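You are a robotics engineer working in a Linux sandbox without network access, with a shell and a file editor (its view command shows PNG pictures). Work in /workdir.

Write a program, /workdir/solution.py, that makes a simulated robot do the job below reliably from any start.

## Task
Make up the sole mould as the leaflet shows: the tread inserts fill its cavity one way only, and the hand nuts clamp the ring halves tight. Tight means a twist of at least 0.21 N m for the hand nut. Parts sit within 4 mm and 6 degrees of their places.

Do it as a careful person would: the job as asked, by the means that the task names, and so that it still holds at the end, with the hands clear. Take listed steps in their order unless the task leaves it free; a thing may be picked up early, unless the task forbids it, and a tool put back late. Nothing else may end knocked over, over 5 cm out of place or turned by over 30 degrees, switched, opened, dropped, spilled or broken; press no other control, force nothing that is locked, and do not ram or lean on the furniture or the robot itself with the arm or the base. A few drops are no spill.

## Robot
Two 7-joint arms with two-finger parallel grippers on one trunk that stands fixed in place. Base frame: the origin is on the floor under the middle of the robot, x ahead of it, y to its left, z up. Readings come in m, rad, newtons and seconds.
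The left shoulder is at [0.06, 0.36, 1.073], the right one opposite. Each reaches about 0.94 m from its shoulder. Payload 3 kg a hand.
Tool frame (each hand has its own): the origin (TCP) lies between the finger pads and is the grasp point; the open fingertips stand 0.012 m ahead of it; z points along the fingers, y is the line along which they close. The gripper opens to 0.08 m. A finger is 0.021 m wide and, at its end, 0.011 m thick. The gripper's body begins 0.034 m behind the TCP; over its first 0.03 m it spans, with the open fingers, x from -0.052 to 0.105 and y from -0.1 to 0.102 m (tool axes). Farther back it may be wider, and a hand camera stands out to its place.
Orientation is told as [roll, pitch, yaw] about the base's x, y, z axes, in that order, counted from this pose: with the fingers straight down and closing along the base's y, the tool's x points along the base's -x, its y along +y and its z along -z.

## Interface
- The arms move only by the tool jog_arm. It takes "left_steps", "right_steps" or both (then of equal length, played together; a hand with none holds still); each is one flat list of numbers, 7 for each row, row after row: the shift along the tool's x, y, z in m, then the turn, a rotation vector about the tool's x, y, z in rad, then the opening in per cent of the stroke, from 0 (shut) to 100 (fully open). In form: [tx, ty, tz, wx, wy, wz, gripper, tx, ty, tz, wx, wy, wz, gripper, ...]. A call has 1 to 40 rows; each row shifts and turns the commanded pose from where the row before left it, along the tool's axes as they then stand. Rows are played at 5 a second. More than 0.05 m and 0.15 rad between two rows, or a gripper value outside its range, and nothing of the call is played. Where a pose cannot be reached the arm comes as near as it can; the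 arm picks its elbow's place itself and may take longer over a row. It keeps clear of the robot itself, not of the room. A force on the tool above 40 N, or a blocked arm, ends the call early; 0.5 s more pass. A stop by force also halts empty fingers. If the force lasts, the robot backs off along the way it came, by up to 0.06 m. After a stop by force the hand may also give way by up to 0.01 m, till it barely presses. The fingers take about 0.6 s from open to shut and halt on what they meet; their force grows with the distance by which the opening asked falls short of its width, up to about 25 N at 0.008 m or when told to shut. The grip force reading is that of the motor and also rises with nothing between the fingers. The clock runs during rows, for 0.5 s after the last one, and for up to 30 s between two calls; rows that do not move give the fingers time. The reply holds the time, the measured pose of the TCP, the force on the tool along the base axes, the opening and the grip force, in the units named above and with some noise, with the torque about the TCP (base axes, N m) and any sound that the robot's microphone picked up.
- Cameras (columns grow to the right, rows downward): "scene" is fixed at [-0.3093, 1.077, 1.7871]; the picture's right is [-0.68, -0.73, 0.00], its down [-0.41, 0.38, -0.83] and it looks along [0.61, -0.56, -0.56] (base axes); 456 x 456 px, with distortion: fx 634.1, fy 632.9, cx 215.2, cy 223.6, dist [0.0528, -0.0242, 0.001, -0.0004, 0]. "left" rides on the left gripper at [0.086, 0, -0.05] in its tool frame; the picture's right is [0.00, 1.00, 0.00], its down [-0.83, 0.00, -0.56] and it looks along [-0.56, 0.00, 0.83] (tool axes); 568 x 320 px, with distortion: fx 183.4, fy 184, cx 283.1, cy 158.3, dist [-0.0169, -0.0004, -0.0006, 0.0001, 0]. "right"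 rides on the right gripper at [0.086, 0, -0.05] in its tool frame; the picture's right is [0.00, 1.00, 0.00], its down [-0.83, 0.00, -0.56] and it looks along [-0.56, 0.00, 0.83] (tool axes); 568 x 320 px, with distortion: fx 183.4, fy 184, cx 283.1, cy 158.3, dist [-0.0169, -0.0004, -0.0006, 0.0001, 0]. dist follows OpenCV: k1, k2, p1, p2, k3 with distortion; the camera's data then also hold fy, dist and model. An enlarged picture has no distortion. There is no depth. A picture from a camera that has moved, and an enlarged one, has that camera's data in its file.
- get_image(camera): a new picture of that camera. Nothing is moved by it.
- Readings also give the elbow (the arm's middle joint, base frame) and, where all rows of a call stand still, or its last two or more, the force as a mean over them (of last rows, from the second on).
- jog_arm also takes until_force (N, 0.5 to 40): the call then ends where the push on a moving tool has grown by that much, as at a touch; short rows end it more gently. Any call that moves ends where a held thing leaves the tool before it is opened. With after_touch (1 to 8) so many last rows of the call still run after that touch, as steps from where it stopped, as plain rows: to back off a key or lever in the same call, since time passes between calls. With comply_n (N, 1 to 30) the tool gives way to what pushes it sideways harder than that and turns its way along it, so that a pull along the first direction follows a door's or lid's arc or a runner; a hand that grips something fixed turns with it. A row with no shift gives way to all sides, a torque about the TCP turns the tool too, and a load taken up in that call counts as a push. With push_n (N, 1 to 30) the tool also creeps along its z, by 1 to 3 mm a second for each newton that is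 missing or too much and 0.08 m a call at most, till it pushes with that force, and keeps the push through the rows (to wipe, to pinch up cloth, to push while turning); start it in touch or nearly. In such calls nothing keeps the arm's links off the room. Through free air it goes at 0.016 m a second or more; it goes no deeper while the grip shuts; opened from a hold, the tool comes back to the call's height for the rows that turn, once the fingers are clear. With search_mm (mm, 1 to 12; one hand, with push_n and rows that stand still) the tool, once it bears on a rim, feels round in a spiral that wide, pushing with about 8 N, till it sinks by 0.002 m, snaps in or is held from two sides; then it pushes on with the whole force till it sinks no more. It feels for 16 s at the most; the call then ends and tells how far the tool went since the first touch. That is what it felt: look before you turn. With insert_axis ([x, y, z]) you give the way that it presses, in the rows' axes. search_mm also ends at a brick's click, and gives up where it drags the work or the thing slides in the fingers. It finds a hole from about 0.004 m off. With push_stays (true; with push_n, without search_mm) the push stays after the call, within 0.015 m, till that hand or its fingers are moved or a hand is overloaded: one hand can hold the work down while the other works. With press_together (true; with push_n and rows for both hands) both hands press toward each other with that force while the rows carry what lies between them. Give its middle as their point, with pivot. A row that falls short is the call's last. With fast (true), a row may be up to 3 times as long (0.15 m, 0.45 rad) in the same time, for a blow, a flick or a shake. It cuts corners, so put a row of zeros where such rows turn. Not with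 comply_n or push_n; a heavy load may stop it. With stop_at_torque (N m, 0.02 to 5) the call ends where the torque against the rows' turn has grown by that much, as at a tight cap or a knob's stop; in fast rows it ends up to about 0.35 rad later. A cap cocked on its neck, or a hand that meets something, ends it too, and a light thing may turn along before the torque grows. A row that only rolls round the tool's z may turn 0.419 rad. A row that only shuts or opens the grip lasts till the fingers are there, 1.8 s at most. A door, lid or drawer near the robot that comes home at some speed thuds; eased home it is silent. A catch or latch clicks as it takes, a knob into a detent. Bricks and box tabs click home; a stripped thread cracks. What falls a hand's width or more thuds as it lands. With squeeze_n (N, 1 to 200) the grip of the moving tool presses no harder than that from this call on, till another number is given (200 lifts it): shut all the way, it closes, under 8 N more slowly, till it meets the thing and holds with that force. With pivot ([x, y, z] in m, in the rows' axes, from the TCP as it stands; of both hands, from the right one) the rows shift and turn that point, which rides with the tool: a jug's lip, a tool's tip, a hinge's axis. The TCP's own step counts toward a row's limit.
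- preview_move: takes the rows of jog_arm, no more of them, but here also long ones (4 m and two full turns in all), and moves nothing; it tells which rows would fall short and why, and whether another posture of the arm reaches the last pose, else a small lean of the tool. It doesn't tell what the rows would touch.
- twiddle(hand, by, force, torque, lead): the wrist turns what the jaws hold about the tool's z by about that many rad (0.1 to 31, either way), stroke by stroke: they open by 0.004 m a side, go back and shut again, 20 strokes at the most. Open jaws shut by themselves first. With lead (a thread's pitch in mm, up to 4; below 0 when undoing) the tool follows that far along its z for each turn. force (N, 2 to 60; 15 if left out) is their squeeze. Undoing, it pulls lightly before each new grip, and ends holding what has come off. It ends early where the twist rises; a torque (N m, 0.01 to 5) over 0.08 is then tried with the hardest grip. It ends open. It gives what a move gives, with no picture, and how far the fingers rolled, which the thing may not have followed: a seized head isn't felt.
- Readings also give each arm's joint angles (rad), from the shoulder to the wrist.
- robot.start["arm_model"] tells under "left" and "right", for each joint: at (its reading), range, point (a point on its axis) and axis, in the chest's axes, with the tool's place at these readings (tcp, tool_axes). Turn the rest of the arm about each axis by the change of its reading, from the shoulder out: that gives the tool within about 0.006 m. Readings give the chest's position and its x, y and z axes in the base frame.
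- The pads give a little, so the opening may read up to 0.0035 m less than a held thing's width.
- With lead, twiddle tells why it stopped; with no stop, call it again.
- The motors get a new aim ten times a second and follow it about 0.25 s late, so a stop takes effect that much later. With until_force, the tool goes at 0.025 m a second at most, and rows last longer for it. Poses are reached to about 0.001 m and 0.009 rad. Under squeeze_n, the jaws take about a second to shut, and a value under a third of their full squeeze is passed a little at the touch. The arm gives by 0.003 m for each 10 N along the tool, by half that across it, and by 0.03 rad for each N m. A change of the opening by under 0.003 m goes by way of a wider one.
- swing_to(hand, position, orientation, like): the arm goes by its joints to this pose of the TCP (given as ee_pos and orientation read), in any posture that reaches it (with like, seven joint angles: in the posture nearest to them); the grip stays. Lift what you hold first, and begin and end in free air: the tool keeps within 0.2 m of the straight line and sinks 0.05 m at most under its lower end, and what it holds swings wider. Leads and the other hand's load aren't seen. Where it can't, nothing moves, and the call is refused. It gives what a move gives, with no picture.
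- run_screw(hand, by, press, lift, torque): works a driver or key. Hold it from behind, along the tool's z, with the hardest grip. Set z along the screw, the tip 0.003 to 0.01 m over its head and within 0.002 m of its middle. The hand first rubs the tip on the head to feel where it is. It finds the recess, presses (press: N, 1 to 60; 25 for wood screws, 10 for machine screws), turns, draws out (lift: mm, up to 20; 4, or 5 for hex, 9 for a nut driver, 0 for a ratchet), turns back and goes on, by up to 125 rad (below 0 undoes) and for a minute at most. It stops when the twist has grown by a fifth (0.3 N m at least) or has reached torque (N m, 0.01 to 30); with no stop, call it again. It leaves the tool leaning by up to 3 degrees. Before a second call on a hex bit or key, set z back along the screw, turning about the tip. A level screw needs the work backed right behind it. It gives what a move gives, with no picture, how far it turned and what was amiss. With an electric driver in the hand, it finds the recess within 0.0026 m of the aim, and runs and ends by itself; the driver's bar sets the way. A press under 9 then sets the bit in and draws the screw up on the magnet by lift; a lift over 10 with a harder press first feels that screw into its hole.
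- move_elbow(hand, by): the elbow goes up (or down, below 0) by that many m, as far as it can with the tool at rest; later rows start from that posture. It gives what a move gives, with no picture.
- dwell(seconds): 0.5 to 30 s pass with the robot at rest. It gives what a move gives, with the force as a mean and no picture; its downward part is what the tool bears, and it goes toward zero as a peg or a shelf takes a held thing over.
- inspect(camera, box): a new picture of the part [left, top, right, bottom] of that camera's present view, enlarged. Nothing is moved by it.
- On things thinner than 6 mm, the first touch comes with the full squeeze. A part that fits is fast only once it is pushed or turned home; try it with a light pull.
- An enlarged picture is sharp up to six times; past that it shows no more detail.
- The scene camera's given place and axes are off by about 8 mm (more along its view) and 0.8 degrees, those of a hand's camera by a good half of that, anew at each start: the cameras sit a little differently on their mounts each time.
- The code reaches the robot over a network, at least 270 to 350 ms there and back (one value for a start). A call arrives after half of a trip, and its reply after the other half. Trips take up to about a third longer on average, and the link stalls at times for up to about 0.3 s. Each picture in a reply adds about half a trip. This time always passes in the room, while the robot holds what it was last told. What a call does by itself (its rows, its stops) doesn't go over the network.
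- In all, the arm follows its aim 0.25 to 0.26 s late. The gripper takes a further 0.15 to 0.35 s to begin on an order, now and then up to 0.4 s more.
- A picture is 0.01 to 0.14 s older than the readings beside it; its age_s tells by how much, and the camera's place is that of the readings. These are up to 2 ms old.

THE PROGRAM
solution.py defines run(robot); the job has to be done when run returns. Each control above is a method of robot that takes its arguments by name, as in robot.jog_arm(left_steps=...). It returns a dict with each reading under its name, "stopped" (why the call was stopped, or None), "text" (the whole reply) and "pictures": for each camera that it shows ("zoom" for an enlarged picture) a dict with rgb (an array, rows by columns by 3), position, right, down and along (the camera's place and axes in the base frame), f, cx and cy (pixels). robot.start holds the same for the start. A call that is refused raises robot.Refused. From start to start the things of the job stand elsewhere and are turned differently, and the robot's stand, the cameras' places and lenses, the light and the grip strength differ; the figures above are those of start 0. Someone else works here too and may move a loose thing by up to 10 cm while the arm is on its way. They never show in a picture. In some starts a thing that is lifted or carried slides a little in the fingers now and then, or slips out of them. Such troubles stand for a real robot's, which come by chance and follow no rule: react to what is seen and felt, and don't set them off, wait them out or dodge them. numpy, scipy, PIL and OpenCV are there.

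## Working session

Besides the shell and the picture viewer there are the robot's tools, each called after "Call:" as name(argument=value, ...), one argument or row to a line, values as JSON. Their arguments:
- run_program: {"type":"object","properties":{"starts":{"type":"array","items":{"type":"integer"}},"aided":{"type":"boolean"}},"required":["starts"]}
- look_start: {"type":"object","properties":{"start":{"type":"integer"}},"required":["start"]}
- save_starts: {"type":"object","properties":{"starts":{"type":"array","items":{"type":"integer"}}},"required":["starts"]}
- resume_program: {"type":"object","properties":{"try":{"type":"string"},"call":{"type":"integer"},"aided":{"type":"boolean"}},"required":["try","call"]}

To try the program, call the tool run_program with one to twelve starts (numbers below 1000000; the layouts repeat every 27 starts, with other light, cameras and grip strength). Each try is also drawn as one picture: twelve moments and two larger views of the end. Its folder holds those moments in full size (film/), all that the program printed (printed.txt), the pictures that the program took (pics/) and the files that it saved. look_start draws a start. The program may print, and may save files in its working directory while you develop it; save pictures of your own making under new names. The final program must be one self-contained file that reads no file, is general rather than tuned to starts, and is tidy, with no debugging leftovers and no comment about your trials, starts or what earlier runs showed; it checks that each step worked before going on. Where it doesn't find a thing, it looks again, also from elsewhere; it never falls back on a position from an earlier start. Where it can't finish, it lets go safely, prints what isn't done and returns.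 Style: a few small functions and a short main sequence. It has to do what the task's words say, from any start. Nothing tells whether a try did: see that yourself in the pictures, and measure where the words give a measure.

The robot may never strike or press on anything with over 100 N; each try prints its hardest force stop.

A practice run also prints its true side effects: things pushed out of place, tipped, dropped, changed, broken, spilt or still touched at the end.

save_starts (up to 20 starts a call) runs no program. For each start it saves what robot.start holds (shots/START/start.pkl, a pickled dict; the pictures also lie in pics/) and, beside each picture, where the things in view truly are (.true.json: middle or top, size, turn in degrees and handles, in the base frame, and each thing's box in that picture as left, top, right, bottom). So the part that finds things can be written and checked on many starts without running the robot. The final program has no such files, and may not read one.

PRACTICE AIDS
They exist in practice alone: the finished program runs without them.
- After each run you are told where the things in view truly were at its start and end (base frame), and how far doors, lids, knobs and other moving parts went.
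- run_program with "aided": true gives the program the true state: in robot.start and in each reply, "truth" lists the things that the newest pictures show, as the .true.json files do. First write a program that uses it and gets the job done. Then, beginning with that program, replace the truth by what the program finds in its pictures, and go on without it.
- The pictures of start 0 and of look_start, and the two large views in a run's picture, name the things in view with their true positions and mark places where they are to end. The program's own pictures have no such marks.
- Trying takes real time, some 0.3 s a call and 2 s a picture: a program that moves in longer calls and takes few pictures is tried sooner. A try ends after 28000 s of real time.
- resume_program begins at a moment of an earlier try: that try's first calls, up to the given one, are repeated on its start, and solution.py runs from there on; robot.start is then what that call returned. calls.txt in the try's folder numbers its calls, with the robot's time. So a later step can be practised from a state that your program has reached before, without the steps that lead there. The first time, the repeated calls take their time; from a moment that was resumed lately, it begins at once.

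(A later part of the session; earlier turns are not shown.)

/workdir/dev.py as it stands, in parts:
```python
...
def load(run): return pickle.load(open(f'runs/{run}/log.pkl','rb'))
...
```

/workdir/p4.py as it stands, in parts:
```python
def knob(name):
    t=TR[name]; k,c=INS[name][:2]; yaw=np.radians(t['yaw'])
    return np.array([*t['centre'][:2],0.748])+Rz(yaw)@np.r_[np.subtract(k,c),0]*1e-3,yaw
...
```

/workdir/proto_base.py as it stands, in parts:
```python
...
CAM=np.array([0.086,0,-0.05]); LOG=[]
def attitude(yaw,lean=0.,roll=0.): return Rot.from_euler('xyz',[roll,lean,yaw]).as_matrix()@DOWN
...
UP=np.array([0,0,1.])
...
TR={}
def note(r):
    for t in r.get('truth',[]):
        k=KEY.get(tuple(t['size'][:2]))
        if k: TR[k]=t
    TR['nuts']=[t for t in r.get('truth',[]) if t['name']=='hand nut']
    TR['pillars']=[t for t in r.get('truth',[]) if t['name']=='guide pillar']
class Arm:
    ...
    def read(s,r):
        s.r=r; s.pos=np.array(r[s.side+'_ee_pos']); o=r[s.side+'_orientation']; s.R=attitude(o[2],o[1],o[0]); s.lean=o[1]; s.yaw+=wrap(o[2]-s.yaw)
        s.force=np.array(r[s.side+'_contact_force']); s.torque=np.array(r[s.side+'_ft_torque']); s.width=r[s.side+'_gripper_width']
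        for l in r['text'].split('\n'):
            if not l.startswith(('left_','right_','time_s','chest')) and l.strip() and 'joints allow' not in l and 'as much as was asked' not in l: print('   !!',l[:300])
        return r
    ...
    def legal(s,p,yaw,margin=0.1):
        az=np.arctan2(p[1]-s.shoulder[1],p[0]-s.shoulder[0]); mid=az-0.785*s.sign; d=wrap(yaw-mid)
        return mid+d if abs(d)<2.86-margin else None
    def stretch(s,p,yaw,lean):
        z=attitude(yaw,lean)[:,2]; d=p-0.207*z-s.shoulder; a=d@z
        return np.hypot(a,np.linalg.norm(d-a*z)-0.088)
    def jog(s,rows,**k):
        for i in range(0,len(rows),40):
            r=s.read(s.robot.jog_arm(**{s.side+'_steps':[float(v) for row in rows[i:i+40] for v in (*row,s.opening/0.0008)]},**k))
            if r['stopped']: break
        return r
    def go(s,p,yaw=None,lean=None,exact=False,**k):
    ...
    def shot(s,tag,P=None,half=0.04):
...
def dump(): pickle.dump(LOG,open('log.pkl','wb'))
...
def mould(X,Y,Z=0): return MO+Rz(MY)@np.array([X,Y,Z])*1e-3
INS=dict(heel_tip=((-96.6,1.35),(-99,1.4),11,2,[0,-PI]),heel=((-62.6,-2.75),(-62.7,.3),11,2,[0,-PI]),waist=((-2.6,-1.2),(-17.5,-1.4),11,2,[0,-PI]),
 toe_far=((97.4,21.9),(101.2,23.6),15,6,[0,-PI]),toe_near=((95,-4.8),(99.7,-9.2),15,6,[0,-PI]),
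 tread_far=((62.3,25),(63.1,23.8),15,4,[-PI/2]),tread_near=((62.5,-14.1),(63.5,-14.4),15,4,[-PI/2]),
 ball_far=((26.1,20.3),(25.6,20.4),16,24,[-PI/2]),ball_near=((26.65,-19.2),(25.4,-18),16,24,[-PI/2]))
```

```bash
cd /workdir && python3 -c "
import pickle,numpy as np,cv2
d=pickle.load(open('layout.pkl','rb')); print(type(d), d.keys() if isinstance(d,dict) else len(d))
cav,P,K,hole=(d[k] for k in ('cav','P','K','hole')) if isinstance(d,dict) else d
print(K,hole)
for k,p in P.items():
    p=np.array(p); q=cv2.approxPolyDP((p*(1e3 if abs(p).max()<1 else 1)).astype(np.float32).reshape(-1,1,2),0.25,True)[:,0]
    print(k,len(p),cv2.contourArea(q,True),[tuple(np.round(x,1).tolist()) for x in q.astype(float)])
"; cat base.py | head -60; ls runs
```

```text
<class 'dict'> dict_keys(['cav', 'P', 'K', 'hole'])
{'heel_tip': array([-96.59888376,   1.35274372]), 'heel': array([-62.62056264,  -2.75418921]), 'waist': array([-2.6055381 , -1.22946171]), 'ball_near': array([ 26.65244507, -19.2055682 ]), 'ball_far': array([26.13225619, 20.29463488]), 'tread_near': array([ 62.48987444, -14.08923319]), 'tread_far': array([62.28809195, 25.02146034]), 'toe_near': array([94.98822346, -4.78123963]), 'toe_far': array([97.38941737, 21.9416978 ])} [-28.20570025  -1.27066505]
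heel_tip 156 1777.6326403466555 [(-78.7, 28.8), (-82.2, 29.0), (-92.3, 27.7), (-98.2, 26.4), (-104.2, 24.3), (-110.3, 20.7), (-112.3, 19.1), (-115.7, 15.4), (-118.1, 11.4), (-120.2, 5.5), (-121.1, 0.4), (-121.0, -2.6), (-118.8, -9.6), (-117.5, -12.6), (-114.8, -16.6), (-110.9, -20.2), (-105.0, -23.9), (-96.0, -26.9), (-87.0, -28.5), (-86.0, -28.0), (-78.2, 28.0)]
heel 182 2022.3616192846494 [(-75.4, 29.1), (-76.1, 28.4), (-83.8, -26.6), (-83.8, -28.6), (-82.8, -29.1), (-71.8, -29.5), (-41.8, -29.0), (-40.9, -28.6), (-48.4, 25.4), (-50.3, 26.2), (-57.3, 27.5), (-68.4, 28.9)]
waist 221 2859.246336061866 [(10.2, 34.8), (8.5, 35.1), (-7.5, 27.2), (-13.5, 24.7), (-20.4, 23.0), (-26.4, 22.4), (-32.4, 22.5), (-45.5, 24.7), (-46.1, 23.8), (-39.0, -26.2), (-38.7, -28.2), (-37.9, -29.1), (-12.8, -32.2), (3.2, -35.1), (3.9, -34.2), (10.5, 33.9)]
ball_near 146 1410.965608613856 [(43.1, 1.6), (42.1, 1.9), (10.2, -1.7), (9.2, -2.3), (5.8, -35.2), (6.5, -36.0), (15.5, -37.6), (24.5, -38.2), (33.5, -37.7), (46.5, -36.4), (47.0, -35.5)]
ball_far 133 1132.7631654386291 [(38.4, 41.8), (29.9, 41.0), (21.8, 39.8), (15.9, 38.0), (12.9, 36.6), (9.7, 5.7), (9.6, 0.7), (10.5, 0.3), (42.5, 4.1), (42.8, 6.1), (39.2, 41.2)]
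tread_near 136 1178.8284364642714 [(80.4, 5.4), (79.3, 6.0), (46.3, 2.5), (45.5, 1.8), (48.7, -34.2), (49.4, -36.1), (56.3, -35.5), (64.3, -33.9), (75.4, -30.3), (76.1, -29.5)]
tread_far 148 1443.0232362911784 [(41.5, 42.0), (41.2, 41.0), (44.8, 4.9), (45.6, 4.3), (79.7, 8.0), (80.4, 8.6), (84.3, 40.4), (83.5, 41.2), (69.5, 43.0), (57.5, 43.6), (43.5, 42.5)]
toe_near 128 980.8455028009566 [(121.3, 10.6), (119.4, 11.2), (118.5, 10.2), (114.5, 9.9), (113.4, 10.6), (112.5, 9.6), (111.5, 9.5), (110.4, 10.2), (109.5, 9.3), (108.5, 9.1), (107.4, 9.9), (106.4, 9.8), (105.5, 8.9), (104.5, 8.8), (103.4, 9.5), (102.4, 9.4), (101.5, 8.4), (100.4, 9.1), (97.4, 8.7), (96.5, 7.8), (93.5, 7.5), (92.4, 8.2), (90.4, 7.8), (89.5, 7.0), (88.4, 7.6), (82.5, 6.6), (82.0, 5.7), (82.3, 2.6), (78.7, -26.4), (78.1, -27.3), (78.9, -28.1), (79.9, -28.2), (86.9, -25.0), (87.9, -25.0), (92.9, -22.1), (93.6, -21.1), (95.0, -21.4), (99.0, -18.7), (100.0, -18.5), (103.8, -15.5), (104.5, -14.3), (106.2, -13.1), (107.7, -12.8), (111.5, -8.1), (112.8, -7.6), (115.1, -3.6), (116.4, -3.1), (118.1, 0.9), (118.2, 2.1), (118.8, 2.9), (119.0, 3.9), (120.0, 4.7), (121.4, 8.6), (120.8, 9.5)]
toe_far 114 816.3097056299011 [(86.5, 40.6), (83.8, 18.5), (83.2, 16.6), (83.1, 12.6), (82.2, 9.6), (82.4, 8.6), (83.4, 8.5), (87.3, 9.6), (106.3, 11.8), (107.4, 11.3), (108.4, 12.0), (109.3, 12.1), (110.4, 11.7), (112.4, 11.8), (113.4, 12.6), (114.4, 12.1), (116.4, 12.4), (117.3, 13.0), (118.4, 12.6), (119.4, 12.7), (121.3, 13.5), (120.9, 14.4), (121.2, 15.5), (119.7, 18.2), (118.4, 22.4), (117.3, 23.1), (116.6, 24.1), (116.5, 25.5), (115.1, 27.5), (113.8, 28.0), (109.1, 32.1), (106.2, 33.6), (105.5, 34.8), (104.5, 35.3), (103.2, 35.1), (93.4, 38.5), (92.5, 39.4), (91.5, 39.7), (88.5, 39.8), (87.6, 40.5)]
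import numpy as np, cv2, pickle
from scipy.spatial.transform import Rotation as Rot
DOWN=np.diag([-1.,1.,-1.])
def rot(rpy): return Rot.from_euler('xyz',rpy).as_matrix()@DOWN
def att(yaw,lean=(0,0)):
    return Rot.from_rotvec([lean[1],-lean[0],0]).as_matrix()@rot([0,0,yaw])
def proj(pic,P):
    d=np.array(P)-pic['position']; z=d@pic['along']
    return np.array([pic['cx']+pic['f']*(d@pic['right'])/z, pic['cy']+pic['f']*(d@pic['down'])/z]).T
CAM=np.array([0.086,0,-0.05])
LOG=[]
class Arm:
    def __init__(s,robot,side):
        s.robot,s.side=robot,side; s.take(robot.start); s.p,s.R=s.pos.copy(),s.Rm.copy(); s.grip=100.; s.yaw=0.; s.lean=np.zeros(2)
    def take(s,r):
        s.r=r; s.pos=np.array(r[s.side+'_ee_pos']); s.Rm=rot(r[s.side+'_orientation'])
        s.force=np.array(r[s.side+'_contact_force']); s.width=r[s.side+'_gripper_width']
        for l in r['text'].split('\n'):
            if 'reach' in l or 'stop' in l or 'sound' in l: print('!!',l)
        return r
    def rows(s,p,yaw=None,lean=None,grip=None,step=0.04,turn=0.13):
        grip=s.grip if grip is None else grip
        yaw=s.yaw if yaw is None else yaw; lean=s.lean if lean is None else np.array(lean,float)
        d=np.array(p)-s.p
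        n=int(max(1,np.ceil(np.linalg.norm(d)/step),np.ceil(np.hypot(yaw-s.yaw,np.linalg.norm(lean-s.lean))/turn)))
        out=[]
        for i in range(1,n+1):
            R=att(s.yaw+(yaw-s.yaw)*i/n,s.lean+(lean-s.lean)*i/n)
            out.append([*(s.R.T@d/n),*Rot.from_matrix(s.R.T@R).as_rotvec(),grip]); s.R=R
        s.p=np.array(p,float); s.grip=grip; s.yaw=yaw; s.lean=lean
        return out
    def jog(s,rows,**k):
        for i in range(0,len(rows),40):
            r=s.take(s.robot.jog_arm(**{s.side+'_steps':[float(v) for row in rows[i:i+40] for v in row]},**k))
        if 'out of reach' in r['text'] or r['stopped']: s.p,s.R=s.pos.copy(),s.Rm.copy()
        return r
    def go(s,p,yaw=None,lean=None,grip=None,**k):
        return s.jog(s.rows(p,yaw,lean,grip),**k)
    def aim(s,target,dist,yaw,lean,up=0.2):
        R=att(yaw,lean); d=R@np.array([-np.sin(0.597-up),0,np.cos(0.597-up)])
        s.go(np.array(target)-d*dist-R@CAM,yaw,lean); s.robot.dwell(seconds=0.5)
    def shot(s,tag,P=None,half=0.05):
        if P is None: r=s.robot.get_image(camera=s.side); pic=r['pictures'][s.side]
        else:
            R=s.R; c=dict(position=s.p+R@CAM,right=R[:,1],down=R@[-0.827,0,-0.562],along=R@[-0.562,0,0.827],f=183.4,cx=283.1,cy=158.3)
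            u,v=proj(c,P); h=half*183.4/((np.array(P)-c['position'])@c['along'])
            r=s.robot.inspect(camera=s.side,box=[int(max(0,u-h*1.77)),int(max(0,v-h)),int(min(568,u+h*1.77)),int(min(320,v+h))]); pic=r['pictures']['zoom']
        LOG.append(dict(tag=tag,side=s.side,pic=pic,cmd=(s.p.copy(),s.R.copy()),r={k:v for k,v in r.items() if k!='pictures'}))
        return pic
def dump(): pickle.dump(LOG,open('log.pkl','wb'))
002_start1
003_start1
004_start1
005_start1
006_start1
007_start1
008_start1
009_start1
010_start1
011_start1
012_start1
013_start1
014_start1
015_start1
016_start1
017_start0
017_start2
017_start3
017_start4
```

```bash
cd /workdir && cat > p6.py <<'EOF'
AX=np.array([-0.562,0,0.827])
def aim(A,P,yaw,lean,dist):
    R=attitude(yaw,lean); p=np.array(P)-R@(CAM+AX*dist); y=A.legal(p,yaw,0)
    if y is None or A.stretch(p,y,lean)>0.714: print('skip',A.side,yaw,lean,dist); return False
    if abs(y-A.yaw)>0.5 or np.linalg.norm(p-A.pos)>0.1: A.go([A.pos[0],A.pos[1],max(A.pos[2],0.86)])
    A.go(p,y,lean); A.jog([[0]*6]); return True
def run(robot):
    L,R=Arm(robot,'left'),Arm(robot,'right'); note(robot.start)
    try:
        R.go([0.5,-0.45,1.05])
        for A in (L,R):
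            s=A.sign
            for yaw,lean,d in ((PI,0.6,0.36),(PI,0.6,0.2),(PI,0,0.2),(PI+0.8,0.3,0.22),(PI/2,0.6,0.2),(PI/2,0,0.2),(PI/2,0.3,0.28),(0,0,0.2),(0,0.3,0.2),(-0.9,0,0.2),(0.6,0.45,0.2)):
                if aim(A,mould(0,0),-s*yaw,lean,d): A.shot('cal')
            if A is L:
                aim(L,[0.72,0.31,0.74],-PI,0.55,0.36); L.shot('survey')
                for n in INS: L.shot(n+' far',knob(n)[0],0.045)
                aim(L,[0.85,0.1,0.74],-PI,0.6,0.3); L.shot('blue over')
                for n,(K,C,w,m,yaws) in INS.items():
                    k,yaw=knob(n); L.opening=0.034
                    o=[L.legal(k,y+yaw-MY) for y in yaws]; o=[y for y in o if y is not None and L.stretch(k+UP*0.067,y,0)<0.714]
                    y,lean=(o[0],0) if o else (np.arctan2(k[1]-0.36,k[0]-0.06)-PI,0.5)
                    L.go([L.pos[0],L.pos[1],0.85]); L.go([k[0],k[1],0.85],y,lean); L.go(k+UP*0.067); L.jog([[0]*6]); L.shot(n+' hover',k,0.045)
                L.opening=0.08; L.go([L.pos[0],L.pos[1],0.9]); L.go([0.5,0.45,1.05],-PI/2,0)
        aim(R,[0.8,-0.28,0.74],PI,0.6,0.33); R.shot('red over')
        aim(R,[0.665,-0.315,0.756],PI,0.6,0.2); R.shot('tray'); R.shot('tray',[0.665,-0.315,0.756],0.065)
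        aim(R,[0.665,-0.315,0.756],PI/2,0.3,0.2); R.shot('tray')
        p=np.array(TR['plug']['centre'])+UP*0.011
        aim(R,p,PI,0.6,0.16); R.shot('plug top',p,0.03); R.go(p+UP*0.06,PI/2,0); R.jog([[0]*6]); R.shot('plug hover',p,0.05)
    finally: dump()
EOF
cat proto_base.py p6.py > solution.py
```

```text
(no output)
```

Call:
run_program(
  starts=[0,3,4,5,6],
  aided=true,
)

```text
start 0: the program crashed; ended at 59 s after 38 calls; force stops 0; side effects: none; picture: runs/018_start0/film.png
truly, at the start (base frame, m): heel tip insert middle [0.723, 0.326, 0.75], turned 70.0 degrees; heel insert middle [0.836, 0.246, 0.75], turned -92.0 degrees; waist insert middle [0.63, 0.423, 0.75], turned -62.0 degrees; size plug middle [0.638, -0.312, 0.767], turned -89.0 degrees; ball insert middle [0.883, 0.42, 0.75], turned -22.0 degrees; ball insert middle [0.616, 0.189, 0.75], turned -26.0 degrees; tread insert middle [0.731, 0.419, 0.75], turned -89.0 degrees; tread insert middle [0.88, 0.341, 0.75], turned 128.0 degrees; toe insert middle [0.637, 0.267, 0.75], turned -120.0 degrees; toe insert middle [0.761, 0.198, 0.75], turned -126.0 degrees; guide pillar middle [0.698, -0.249, 0.763], turned -90.0 degrees; guide pillar middle [0.698, -0.293, 0.763], turned -90.0 degrees; guide pillar middle [0.698, -0.337, 0.763], turned -90.0 degrees; guide pillar middle [0.698, -0.381, 0.763], turned -90.0 degrees; ring half middle [0.889, 0.039, 0.755], turned -89.0 degrees; ring half middle [0.824, -0.286, 0.755], turned -93.0 degrees
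truly, at the end (base frame, m): heel tip insert middle [0.723, 0.326, 0.75], turned 70.0 degrees; heel insert middle [0.836, 0.246, 0.75], turned -92.0 degrees; waist insert middle [0.63, 0.423, 0.75], turned -62.0 degrees; size plug middle [0.638, -0.312, 0.767], turned -89.0 degrees; ball insert middle [0.883, 0.42, 0.75], turned -22.0 degrees; ball insert middle [0.616, 0.189, 0.75], turned -26.0 degrees; tread insert middle [0.731, 0.419, 0.75], turned -89.0 degrees; tread insert middle [0.88, 0.341, 0.75], turned 128.0 degrees; toe insert middle [0.637, 0.267, 0.75], turned -120.0 degrees; toe insert middle [0.761, 0.198, 0.75], turned -126.0 degrees; guide pillar middle [0.698, -0.249, 0.763], turned -90.0 degrees; guide pillar middle [0.698, -0.293, 0.763], turned -90.0 degrees; guide pillar middle [0.698, -0.337, 0.763], turned -90.0 degrees; guide pillar middle [0.698, -0.381, 0.763], turned -90.0 degrees; ring half middle [0.889, 0.039, 0.755], turned -89.0 degrees; ring half middle [0.824, -0.286, 0.755], turned -93.0 degrees
skip left -1.5707963267948966 0.6 0.2
skip left -0.6 0.45 0.2
Traceback (most recent call last):
  File "solution.py", line 101, in run
    for n in INS: L.shot(n+' far',knob(n)[0],0.045)
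                                  ^^^^
NameError: name 'knob' is not defined

start 3: the program crashed; ended at 57 s after 38 calls; force stops 0; side effects: none; picture: runs/018_start3/film.png
truly, at the start (base frame, m): heel tip insert middle [0.729, 0.318, 0.75], turned 93.0 degrees; heel insert middle [0.802, 0.223, 0.75], turned -82.0 degrees; waist insert middle [0.626, 0.451, 0.75], turned -69.0 degrees; size plug middle [0.642, -0.307, 0.767], turned -104.0 degrees; ball insert middle [0.805, 0.451, 0.75], turned 8.0 degrees; ball insert middle [0.629, 0.205, 0.75], turned -9.0 degrees; tread insert middle [0.734, 0.422, 0.75], turned -99.0 degrees; tread insert middle [0.81, 0.292, 0.75], turned 177.0 degrees; toe insert middle [0.61, 0.288, 0.75], turned -135.0 degrees; toe insert middle [0.7, 0.232, 0.75], turned -110.0 degrees; guide pillar middle [0.698, -0.249, 0.763], turned -90.0 degrees; guide pillar middle [0.698, -0.293, 0.763], turned -90.0 degrees; guide pillar middle [0.698, -0.337, 0.763], turned -90.0 degrees; guide pillar middle [0.698, -0.381, 0.763], turned -90.0 degrees; ring half middle [0.905, 0.126, 0.755], turned -91.0 degrees; ring half middle [0.878, -0.198, 0.755], turned -78.0 degrees
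truly, at the end (base frame, m): heel tip insert middle [0.729, 0.318, 0.75], turned 93.0 degrees; heel insert middle [0.802, 0.223, 0.75], turned -82.0 degrees; waist insert middle [0.626, 0.451, 0.75], turned -69.0 degrees; size plug middle [0.642, -0.307, 0.767], turned -104.0 degrees; ball insert middle [0.805, 0.451, 0.75], turned 8.0 degrees; ball insert middle [0.629, 0.205, 0.75], turned -9.0 degrees; tread insert middle [0.734, 0.422, 0.75], turned -99.0 degrees; tread insert middle [0.81, 0.292, 0.75], turned 177.0 degrees; toe insert middle [0.61, 0.288, 0.75], turned -135.0 degrees; toe insert middle [0.7, 0.232, 0.75], turned -110.0 degrees; guide pillar middle [0.698, -0.249, 0.763], turned -90.0 degrees; guide pillar middle [0.698, -0.293, 0.763], turned -90.0 degrees; guide pillar middle [0.698, -0.337, 0.763], turned -90.0 degrees; guide pillar middle [0.698, -0.381, 0.763], turned -90.0 degrees; ring half middle [0.905, 0.126, 0.755], turned -91.0 degrees; ring half middle [0.878, -0.198, 0.755], turned -78.0 degrees
skip left -1.5707963267948966 0.6 0.2
skip left -0.6 0.45 0.2
Traceback (most recent call last):
  File "solution.py", line 101, in run
    for n in INS: L.shot(n+' far',knob(n)[0],0.045)
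                                  ^^^^
NameError: name 'knob' is not defined

start 4: the program crashed; ended at 60 s after 38 calls; force stops 0; side effects: none; picture: runs/018_start4/film.png
truly, at the start (base frame, m): heel tip insert middle [0.717, 0.328, 0.75], turned 90.0 degrees; heel insert middle [0.833, 0.239, 0.75], turned -75.0 degrees; waist insert middle [0.658, 0.418, 0.75], turned -65.0 degrees; size plug middle [0.662, -0.328, 0.767], turned -88.0 degrees; ball insert middle [0.877, 0.384, 0.75], turned 23.0 degrees; ball insert middle [0.609, 0.195, 0.75], turned -39.0 degrees; tread insert middle [0.745, 0.391, 0.75], turned -90.0 degrees; tread insert middle [0.798, 0.322, 0.75], turned 155.0 degrees; toe insert middle [0.64, 0.305, 0.75], turned -132.0 degrees; toe insert middle [0.758, 0.254, 0.75], turned -98.0 degrees; guide pillar middle [0.698, -0.249, 0.763], turned -90.0 degrees; guide pillar middle [0.698, -0.293, 0.763], turned -90.0 degrees; guide pillar middle [0.698, -0.337, 0.763], turned -90.0 degrees; guide pillar middle [0.698, -0.381, 0.763], turned -90.0 degrees; ring half middle [0.891, 0.035, 0.755], turned -98.0 degrees; ring half middle [0.871, -0.294, 0.755], turned -101.0 degrees
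truly, at the end (base frame, m): heel tip insert middle [0.717, 0.328, 0.75], turned 90.0 degrees; heel insert middle [0.833, 0.239, 0.75], turned -75.0 degrees; waist insert middle [0.658, 0.418, 0.75], turned -65.0 degrees; size plug middle [0.662, -0.328, 0.767], turned -88.0 degrees; ball insert middle [0.877, 0.384, 0.75], turned 23.0 degrees; ball insert middle [0.609, 0.195, 0.75], turned -39.0 degrees; tread insert middle [0.745, 0.391, 0.75], turned -90.0 degrees; tread insert middle [0.798, 0.322, 0.75], turned 155.0 degrees; toe insert middle [0.64, 0.305, 0.75], turned -132.0 degrees; toe insert middle [0.758, 0.254, 0.75], turned -98.0 degrees; guide pillar middle [0.698, -0.249, 0.763], turned -90.0 degrees; guide pillar middle [0.698, -0.293, 0.763], turned -90.0 degrees; guide pillar middle [0.698, -0.337, 0.763], turned -90.0 degrees; guide pillar middle [0.698, -0.381, 0.763], turned -90.0 degrees; ring half middle [0.891, 0.035, 0.755], turned -98.0 degrees; ring half middle [0.871, -0.294, 0.755], turned -101.0 degrees
skip left -1.5707963267948966 0.6 0.2
skip left -0.6 0.45 0.2
Traceback (most recent call last):
  File "solution.py", line 101, in run
    for n in INS: L.shot(n+' far',knob(n)[0],0.045)
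                                  ^^^^
NameError: name 'knob' is not defined

start 5: the program crashed; ended at 60 s after 38 calls; force stops 0; side effects: none; picture: runs/018_start5/film.png
truly, at the start (base frame, m): heel tip insert middle [0.726, 0.351, 0.75], turned 71.0 degrees; heel insert middle [0.811, 0.111, 0.75], turned -88.0 degrees; waist insert middle [0.634, 0.44, 0.75], turned -70.0 degrees; size plug middle [0.648, -0.309, 0.767], turned -73.0 degrees; ball insert middle [0.857, 0.394, 0.75], turned -4.0 degrees; ball insert middle [0.616, 0.201, 0.75], turned -11.0 degrees; tread insert middle [0.733, 0.436, 0.75], turned -96.0 degrees; tread insert middle [0.751, 0.272, 0.75], turned 169.0 degrees; toe insert middle [0.641, 0.303, 0.75], turned -99.0 degrees; toe insert middle [0.822, 0.217, 0.75], turned -75.0 degrees; guide pillar middle [0.698, -0.249, 0.763], turned -90.0 degrees; guide pillar middle [0.698, -0.293, 0.763], turned -90.0 degrees; guide pillar middle [0.698, -0.337, 0.763], turned -90.0 degrees; guide pillar middle [0.698, -0.381, 0.763], turned -90.0 degrees; ring half middle [0.911, 0.074, 0.755], turned -92.0 degrees; ring half middle [0.911, -0.267, 0.755], turned -81.0 degrees
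truly, at the end (base frame, m): heel tip insert middle [0.726, 0.351, 0.75], turned 71.0 degrees; heel insert middle [0.811, 0.111, 0.75], turned -88.0 degrees; waist insert middle [0.634, 0.44, 0.75], turned -70.0 degrees; size plug middle [0.648, -0.309, 0.767], turned -73.0 degrees; ball insert middle [0.857, 0.394, 0.75], turned -4.0 degrees; ball insert middle [0.616, 0.201, 0.75], turned -11.0 degrees; tread insert middle [0.733, 0.436, 0.75], turned -96.0 degrees; tread insert middle [0.751, 0.272, 0.75], turned 169.0 degrees; toe insert middle [0.641, 0.303, 0.75], turned -99.0 degrees; toe insert middle [0.822, 0.217, 0.75], turned -75.0 degrees; guide pillar middle [0.698, -0.249, 0.763], turned -90.0 degrees; guide pillar middle [0.698, -0.293, 0.763], turned -90.0 degrees; guide pillar middle [0.698, -0.337, 0.763], turned -90.0 degrees; guide pillar middle [0.698, -0.381, 0.763], turned -90.0 degrees; ring half middle [0.911, 0.074, 0.755], turned -92.0 degrees; ring half middle [0.911, -0.267, 0.755], turned -81.0 degrees
skip left -1.5707963267948966 0.6 0.2
skip left -0.6 0.45 0.2
Traceback (most recent call last):
  File "solution.py", line 101, in run
    for n in INS: L.shot(n+' far',knob(n)[0],0.045)
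                                  ^^^^
NameError: name 'knob' is not defined

start 6: the program crashed; ended at 56 s after 38 calls; force stops 0; side effects: none; picture: runs/018_start6/film.png
truly, at the start (base frame, m): heel tip insert middle [0.718, 0.31, 0.75], turned 77.0 degrees; heel insert middle [0.822, 0.245, 0.75], turned -95.0 degrees; waist insert middle [0.647, 0.451, 0.75], turned -52.0 degrees; size plug middle [0.664, -0.312, 0.767], turned -100.0 degrees; ball insert middle [0.839, 0.386, 0.75], turned -9.0 degrees; ball insert middle [0.629, 0.189, 0.75], turned -37.0 degrees; tread insert middle [0.734, 0.391, 0.75], turned -85.0 degrees; tread insert middle [0.903, 0.33, 0.75], turned -180.0 degrees; toe insert middle [0.622, 0.319, 0.75], turned -148.0 degrees; toe insert middle [0.713, 0.234, 0.75], turned -105.0 degrees; guide pillar middle [0.698, -0.249, 0.763], turned -90.0 degrees; guide pillar middle [0.698, -0.293, 0.763], turned -90.0 degrees; guide pillar middle [0.698, -0.337, 0.763], turned -90.0 degrees; guide pillar middle [0.698, -0.381, 0.763], turned -90.0 degrees; ring half middle [0.895, 0.046, 0.755], turned -110.0 degrees; ring half middle [0.829, -0.33, 0.755], turned -104.0 degrees
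truly, at the end (base frame, m): heel tip insert middle [0.718, 0.31, 0.75], turned 77.0 degrees; heel insert middle [0.822, 0.245, 0.75], turned -95.0 degrees; waist insert middle [0.647, 0.451, 0.75], turned -52.0 degrees; size plug middle [0.664, -0.312, 0.767], turned -100.0 degrees; ball insert middle [0.839, 0.386, 0.75], turned -9.0 degrees; ball insert middle [0.629, 0.189, 0.75], turned -37.0 degrees; tread insert middle [0.734, 0.391, 0.75], turned -85.0 degrees; tread insert middle [0.903, 0.33, 0.75], turned -180.0 degrees; toe insert middle [0.622, 0.319, 0.75], turned -148.0 degrees; toe insert middle [0.713, 0.234, 0.75], turned -105.0 degrees; guide pillar middle [0.698, -0.249, 0.763], turned -90.0 degrees; guide pillar middle [0.698, -0.293, 0.763], turned -90.0 degrees; guide pillar middle [0.698, -0.337, 0.763], turned -90.0 degrees; guide pillar middle [0.698, -0.381, 0.763], turned -90.0 degrees; ring half middle [0.895, 0.046, 0.755], turned -110.0 degrees; ring half middle [0.829, -0.33, 0.755], turned -104.0 degrees
skip left -1.5707963267948966 0.6 0.2
skip left -0.6 0.45 0.2
Traceback (most recent call last):
  File "solution.py", line 101, in run
    for n in INS: L.shot(n+' far',knob(n)[0],0.045)
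                                  ^^^^
NameError: name 'knob' is not defined
```

```bash
cd /workdir && (cat proto_base.py; sed -n '/^INS=/,/^def tr(/p' p4.py; cat p6.py) > solution.py; grep -n "^def \|^INS" solution.py; cat > lint.py <<'EOF'
import ast,sys,builtins,symtable
src=open(sys.argv[1]).read(); top=symtable.symtable(src,'f','exec')
known={s.get_name() for s in top.get_symbols() if s.is_assigned() or s.is_imported() or s.is_namespace()}|set(dir(builtins))
used=set()
def walk(t):
    for s in t.get_symbols():
        if s.is_referenced() and (s.is_global() or t is top):
            used.add(s.get_name())
            if s.get_name() not in known: print('undefined',s.get_name(),'in',t.get_name())
        elif t.get_type()=='function' and s.is_local() and not s.is_referenced() and s.get_name()!='_' and not any(s.get_name() in [x.get_name() for x in c.get_symbols()] for c in t.get_children()): print('unused local',s.get_name(),'in',t.get_name())
    for c in t.get_children(): walk(c)
walk(top)
if len(sys.argv)>2: print('unused:',sorted(known-set(dir(builtins))-used))
EOF
python3 lint.py solution.py
```

```text
6:def attitude(yaw,lean=0.,roll=0.): return Rot.from_euler('xyz',[roll,lean,yaw]).as_matrix()@DOWN
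7:def Rz(a): return Rot.from_euler('z',a).as_matrix()
8:def wrap(a): return (a+PI)%(2*PI)-PI
12:def note(r):
78:def dump(): pickle.dump(LOG,open('log.pkl','wb'))
80:def mould(X,Y,Z=0): return MO+Rz(MY)@np.array([X,Y,Z])*1e-3
81:INS=dict(heel_tip=((-96.6,1.35),(-99,1.4),11,2,[0,-PI]),heel=((-62.6,-2.75),(-62.7,.3),11,2,[0,-PI]),waist=((-2.6,-1.2),(-17.5,-1.4),11,2,[0,-PI]),
86:def aim(A,P,yaw,lean,dist):
91:def run(robot):
undefined knob in run
unused local K in run
unused local C in run
unused local w in run
unused local m in run
```

Call:
run_program(
  starts=[0],
  aided=true,
)

```text
start 0: the program crashed; ended at 57 s after 38 calls; force stops 0; side effects: none; picture: runs/019_start0/film.png
truly, at the start (base frame, m): heel tip insert middle [0.723, 0.326, 0.75], turned 70.0 degrees; heel insert middle [0.836, 0.246, 0.75], turned -92.0 degrees; waist insert middle [0.63, 0.423, 0.75], turned -62.0 degrees; size plug middle [0.638, -0.312, 0.767], turned -89.0 degrees; ball insert middle [0.883, 0.42, 0.75], turned -22.0 degrees; ball insert middle [0.616, 0.189, 0.75], turned -26.0 degrees; tread insert middle [0.731, 0.419, 0.75], turned -89.0 degrees; tread insert middle [0.88, 0.341, 0.75], turned 128.0 degrees; toe insert middle [0.637, 0.267, 0.75], turned -120.0 degrees; toe insert middle [0.761, 0.198, 0.75], turned -126.0 degrees; guide pillar middle [0.698, -0.249, 0.763], turned -90.0 degrees; guide pillar middle [0.698, -0.293, 0.763], turned -90.0 degrees; guide pillar middle [0.698, -0.337, 0.763], turned -90.0 degrees; guide pillar middle [0.698, -0.381, 0.763], turned -90.0 degrees; ring half middle [0.889, 0.039, 0.755], turned -89.0 degrees; ring half middle [0.824, -0.286, 0.755], turned -93.0 degrees
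truly, at the end (base frame, m): heel tip insert middle [0.723, 0.326, 0.75], turned 70.0 degrees; heel insert middle [0.836, 0.246, 0.75], turned -92.0 degrees; waist insert middle [0.63, 0.423, 0.75], turned -62.0 degrees; size plug middle [0.638, -0.312, 0.767], turned -89.0 degrees; ball insert middle [0.883, 0.42, 0.75], turned -22.0 degrees; ball insert middle [0.616, 0.189, 0.75], turned -26.0 degrees; tread insert middle [0.731, 0.419, 0.75], turned -89.0 degrees; tread insert middle [0.88, 0.341, 0.75], turned 128.0 degrees; toe insert middle [0.637, 0.267, 0.75], turned -120.0 degrees; toe insert middle [0.761, 0.198, 0.75], turned -126.0 degrees; guide pillar middle [0.698, -0.249, 0.763], turned -90.0 degrees; guide pillar middle [0.698, -0.293, 0.763], turned -90.0 degrees; guide pillar middle [0.698, -0.337, 0.763], turned -90.0 degrees; guide pillar middle [0.698, -0.381, 0.763], turned -90.0 degrees; ring half middle [0.889, 0.039, 0.755], turned -89.0 degrees; ring half middle [0.824, -0.286, 0.755], turned -93.0 degrees
skip left -1.5707963267948966 0.6 0.2
skip left -0.6 0.45 0.2
Traceback (most recent call last):
  File "solution.py", line 101, in run
    for n in INS: L.shot(n+' far',knob(n)[0],0.045)
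                                  ^^^^
NameError: name 'knob' is not defined
```

```bash
cd /workdir && (cat proto_base.py; sed -n '/^def knob/,/^def tr(/p' p4.py; cat p6.py) > solution.py; python3 lint.py solution.py
```

```text
unused local K in run
unused local C in run
unused local w in run
unused local m in run
```

Call:
run_program(
  starts=[0,3,4,5],
  aided=true,
)

```text
start 0: the program ran to its end; ended at 221 s after 151 calls; force stops 0; side effects: none; picture: runs/020_start0/film.png
truly, at the start (base frame, m): heel tip insert middle [0.723, 0.326, 0.75], turned 70.0 degrees; heel insert middle [0.836, 0.246, 0.75], turned -92.0 degrees; waist insert middle [0.63, 0.423, 0.75], turned -62.0 degrees; size plug middle [0.638, -0.312, 0.767], turned -89.0 degrees; ball insert middle [0.883, 0.42, 0.75], turned -22.0 degrees; ball insert middle [0.616, 0.189, 0.75], turned -26.0 degrees; tread insert middle [0.731, 0.419, 0.75], turned -89.0 degrees; tread insert middle [0.88, 0.341, 0.75], turned 128.0 degrees; toe insert middle [0.637, 0.267, 0.75], turned -120.0 degrees; toe insert middle [0.761, 0.198, 0.75], turned -126.0 degrees; guide pillar middle [0.698, -0.249, 0.763], turned -90.0 degrees; guide pillar middle [0.698, -0.293, 0.763], turned -90.0 degrees; guide pillar middle [0.698, -0.337, 0.763], turned -90.0 degrees; guide pillar middle [0.698, -0.381, 0.763], turned -90.0 degrees; ring half middle [0.889, 0.039, 0.755], turned -89.0 degrees; ring half middle [0.824, -0.286, 0.755], turned -93.0 degrees
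truly, at the end (base frame, m): heel tip insert middle [0.776, 0.309, 0.75], turned 69.0 degrees; heel insert middle [0.836, 0.246, 0.75], turned -92.0 degrees; waist insert middle [0.63, 0.423, 0.75], turned -62.0 degrees; size plug middle [0.638, -0.312, 0.767], turned -89.0 degrees; ball insert middle [0.883, 0.42, 0.75], turned -22.0 degrees; ball insert middle [0.616, 0.189, 0.75], turned -26.0 degrees; tread insert middle [0.731, 0.419, 0.75], turned -89.0 degrees; tread insert middle [0.88, 0.341, 0.75], turned 128.0 degrees; toe insert middle [0.637, 0.267, 0.75], turned -120.0 degrees; toe insert middle [0.761, 0.198, 0.75], turned -126.0 degrees; guide pillar middle [0.698, -0.249, 0.763], turned -90.0 degrees; guide pillar middle [0.698, -0.293, 0.763], turned -90.0 degrees; guide pillar middle [0.698, -0.337, 0.763], turned -90.0 degrees; guide pillar middle [0.698, -0.381, 0.763], turned -90.0 degrees; ring half middle [0.889, 0.039, 0.755], turned -89.0 degrees; ring half middle [0.824, -0.286, 0.755], turned -93.0 degrees
skip left -1.5707963267948966 0.6 0.2
skip left -0.6 0.45 0.2
skip right 1.5707963267948966 0.6 0.2
skip right 0.6 0.45 0.2

start 3: the program ran to its end; ended at 212 s after 151 calls; force stops 0; side effects: none; picture: runs/020_start3/film.png
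truly, at the start (base frame, m): heel tip insert middle [0.729, 0.318, 0.75], turned 93.0 degrees; heel insert middle [0.802, 0.223, 0.75], turned -82.0 degrees; waist insert middle [0.626, 0.451, 0.75], turned -69.0 degrees; size plug middle [0.642, -0.307, 0.767], turned -104.0 degrees; ball insert middle [0.805, 0.451, 0.75], turned 8.0 degrees; ball insert middle [0.629, 0.205, 0.75], turned -9.0 degrees; tread insert middle [0.734, 0.422, 0.75], turned -99.0 degrees; tread insert middle [0.81, 0.292, 0.75], turned 177.0 degrees; toe insert middle [0.61, 0.288, 0.75], turned -135.0 degrees; toe insert middle [0.7, 0.232, 0.75], turned -110.0 degrees; guide pillar middle [0.698, -0.249, 0.763], turned -90.0 degrees; guide pillar middle [0.698, -0.293, 0.763], turned -90.0 degrees; guide pillar middle [0.698, -0.337, 0.763], turned -90.0 degrees; guide pillar middle [0.698, -0.381, 0.763], turned -90.0 degrees; ring half middle [0.905, 0.126, 0.755], turned -91.0 degrees; ring half middle [0.878, -0.198, 0.755], turned -78.0 degrees
truly, at the end (base frame, m): heel tip insert middle [0.729, 0.318, 0.75], turned 93.0 degrees; heel insert middle [0.802, 0.223, 0.75], turned -82.0 degrees; waist insert middle [0.626, 0.451, 0.75], turned -69.0 degrees; size plug middle [0.642, -0.307, 0.767], turned -104.0 degrees; ball insert middle [0.805, 0.451, 0.75], turned 8.0 degrees; ball insert middle [0.629, 0.205, 0.75], turned -9.0 degrees; tread insert middle [0.734, 0.422, 0.75], turned -99.0 degrees; tread insert middle [0.81, 0.292, 0.75], turned 177.0 degrees; toe insert middle [0.61, 0.288, 0.75], turned -135.0 degrees; toe insert middle [0.7, 0.232, 0.75], turned -110.0 degrees; guide pillar middle [0.698, -0.249, 0.763], turned -90.0 degrees; guide pillar middle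 [0.698, -0.293, 0.763], turned -90.0 degrees; guide pillar middle [0.698, -0.337, 0.763], turned -90.0 degrees; guide pillar middle [0.698, -0.381, 0.763], turned -90.0 degrees; ring half middle [0.905, 0.126, 0.755], turned -91.0 degrees; ring half middle [0.878, -0.198, 0.755], turned -78.0 degrees
skip left -1.5707963267948966 0.6 0.2
skip left -0.6 0.45 0.2
skip right 1.5707963267948966 0.6 0.2
skip right 0.6 0.45 0.2

start 4: the program ran to its end; ended at 233 s after 151 calls; force stops 0; side effects: none; picture: runs/020_start4/film.png
truly, at the start (base frame, m): heel tip insert middle [0.717, 0.328, 0.75], turned 90.0 degrees; heel insert middle [0.833, 0.239, 0.75], turned -75.0 degrees; waist insert middle [0.658, 0.418, 0.75], turned -65.0 degrees; size plug middle [0.662, -0.328, 0.767], turned -88.0 degrees; ball insert middle [0.877, 0.384, 0.75], turned 23.0 degrees; ball insert middle [0.609, 0.195, 0.75], turned -39.0 degrees; tread insert middle [0.745, 0.391, 0.75], turned -90.0 degrees; tread insert middle [0.798, 0.322, 0.75], turned 155.0 degrees; toe insert middle [0.64, 0.305, 0.75], turned -132.0 degrees; toe insert middle [0.758, 0.254, 0.75], turned -98.0 degrees; guide pillar middle [0.698, -0.249, 0.763], turned -90.0 degrees; guide pillar middle [0.698, -0.293, 0.763], turned -90.0 degrees; guide pillar middle [0.698, -0.337, 0.763], turned -90.0 degrees; guide pillar middle [0.698, -0.381, 0.763], turned -90.0 degrees; ring half middle [0.891, 0.035, 0.755], turned -98.0 degrees; ring half middle [0.871, -0.294, 0.755], turned -101.0 degrees
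truly, at the end (base frame, m): heel tip insert middle [0.717, 0.328, 0.75], turned 90.0 degrees; heel insert middle [0.833, 0.239, 0.75], turned -75.0 degrees; waist insert middle [0.658, 0.418, 0.75], turned -65.0 degrees; size plug middle [0.662, -0.328, 0.767], turned -88.0 degrees; ball insert middle [0.877, 0.384, 0.75], turned 23.0 degrees; ball insert middle [0.609, 0.195, 0.75], turned -39.0 degrees; tread insert middle [0.745, 0.391, 0.75], turned -90.0 degrees; tread insert middle [0.798, 0.322, 0.75], turned 155.0 degrees; toe insert middle [0.669, 0.248, 0.75], turned -139.0 degrees; toe insert middle [0.758, 0.254, 0.75], turned -98.0 degrees; guide pillar middle [0.698, -0.249, 0.763], turned -90.0 degrees; guide pillar middle [0.698, -0.293, 0.763], turned -90.0 degrees; guide pillar middle [0.698, -0.337, 0.763], turned -90.0 degrees; guide pillar middle [0.698, -0.381, 0.763], turned -90.0 degrees; ring half middle [0.891, 0.035, 0.755], turned -98.0 degrees; ring half middle [0.871, -0.294, 0.755], turned -101.0 degrees
skip left -1.5707963267948966 0.6 0.2
skip left -0.6 0.45 0.2
skip right 1.5707963267948966 0.6 0.2
skip right 0.6 0.45 0.2

start 5: the program ran to its end; ended at 227 s after 151 calls; force stops 0; side effects: none; picture: runs/020_start5/film.png
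truly, at the start (base frame, m): heel tip insert middle [0.726, 0.351, 0.75], turned 71.0 degrees; heel insert middle [0.811, 0.111, 0.75], turned -88.0 degrees; waist insert middle [0.634, 0.44, 0.75], turned -70.0 degrees; size plug middle [0.648, -0.309, 0.767], turned -73.0 degrees; ball insert middle [0.857, 0.394, 0.75], turned -4.0 degrees; ball insert middle [0.616, 0.201, 0.75], turned -11.0 degrees; tread insert middle [0.733, 0.436, 0.75], turned -96.0 degrees; tread insert middle [0.751, 0.272, 0.75], turned 169.0 degrees; toe insert middle [0.641, 0.303, 0.75], turned -99.0 degrees; toe insert middle [0.822, 0.217, 0.75], turned -75.0 degrees; guide pillar middle [0.698, -0.249, 0.763], turned -90.0 degrees; guide pillar middle [0.698, -0.293, 0.763], turned -90.0 degrees; guide pillar middle [0.698, -0.337, 0.763], turned -90.0 degrees; guide pillar middle [0.698, -0.381, 0.763], turned -90.0 degrees; ring half middle [0.911, 0.074, 0.755], turned -92.0 degrees; ring half middle [0.911, -0.267, 0.755], turned -81.0 degrees
truly, at the end (base frame, m): heel tip insert middle [0.726, 0.351, 0.75], turned 71.0 degrees; heel insert middle [0.811, 0.111, 0.75], turned -88.0 degrees; waist insert middle [0.634, 0.44, 0.75], turned -70.0 degrees; size plug middle [0.648, -0.309, 0.767], turned -73.0 degrees; ball insert middle [0.857, 0.394, 0.75], turned -4.0 degrees; ball insert middle [0.616, 0.201, 0.75], turned -11.0 degrees; tread insert middle [0.733, 0.436, 0.75], turned -96.0 degrees; tread insert middle [0.751, 0.272, 0.75], turned 169.0 degrees; toe insert middle [0.641, 0.303, 0.75], turned -99.0 degrees; toe insert middle [0.822, 0.217, 0.75], turned -75.0 degrees; guide pillar middle [0.698, -0.249, 0.763], turned -90.0 degrees; guide pillar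 middle [0.698, -0.293, 0.763], turned -90.0 degrees; guide pillar middle [0.698, -0.337, 0.763], turned -90.0 degrees; guide pillar middle [0.698, -0.381, 0.763], turned -90.0 degrees; ring half middle [0.911, 0.074, 0.755], turned -92.0 degrees; ring half middle [0.911, -0.267, 0.755], turned -81.0 degrees
skip left -1.5707963267948966 0.6 0.2
skip left -0.6 0.45 0.2
skip right 1.5707963267948966 0.6 0.2
skip right 0.6 0.45 0.2
```

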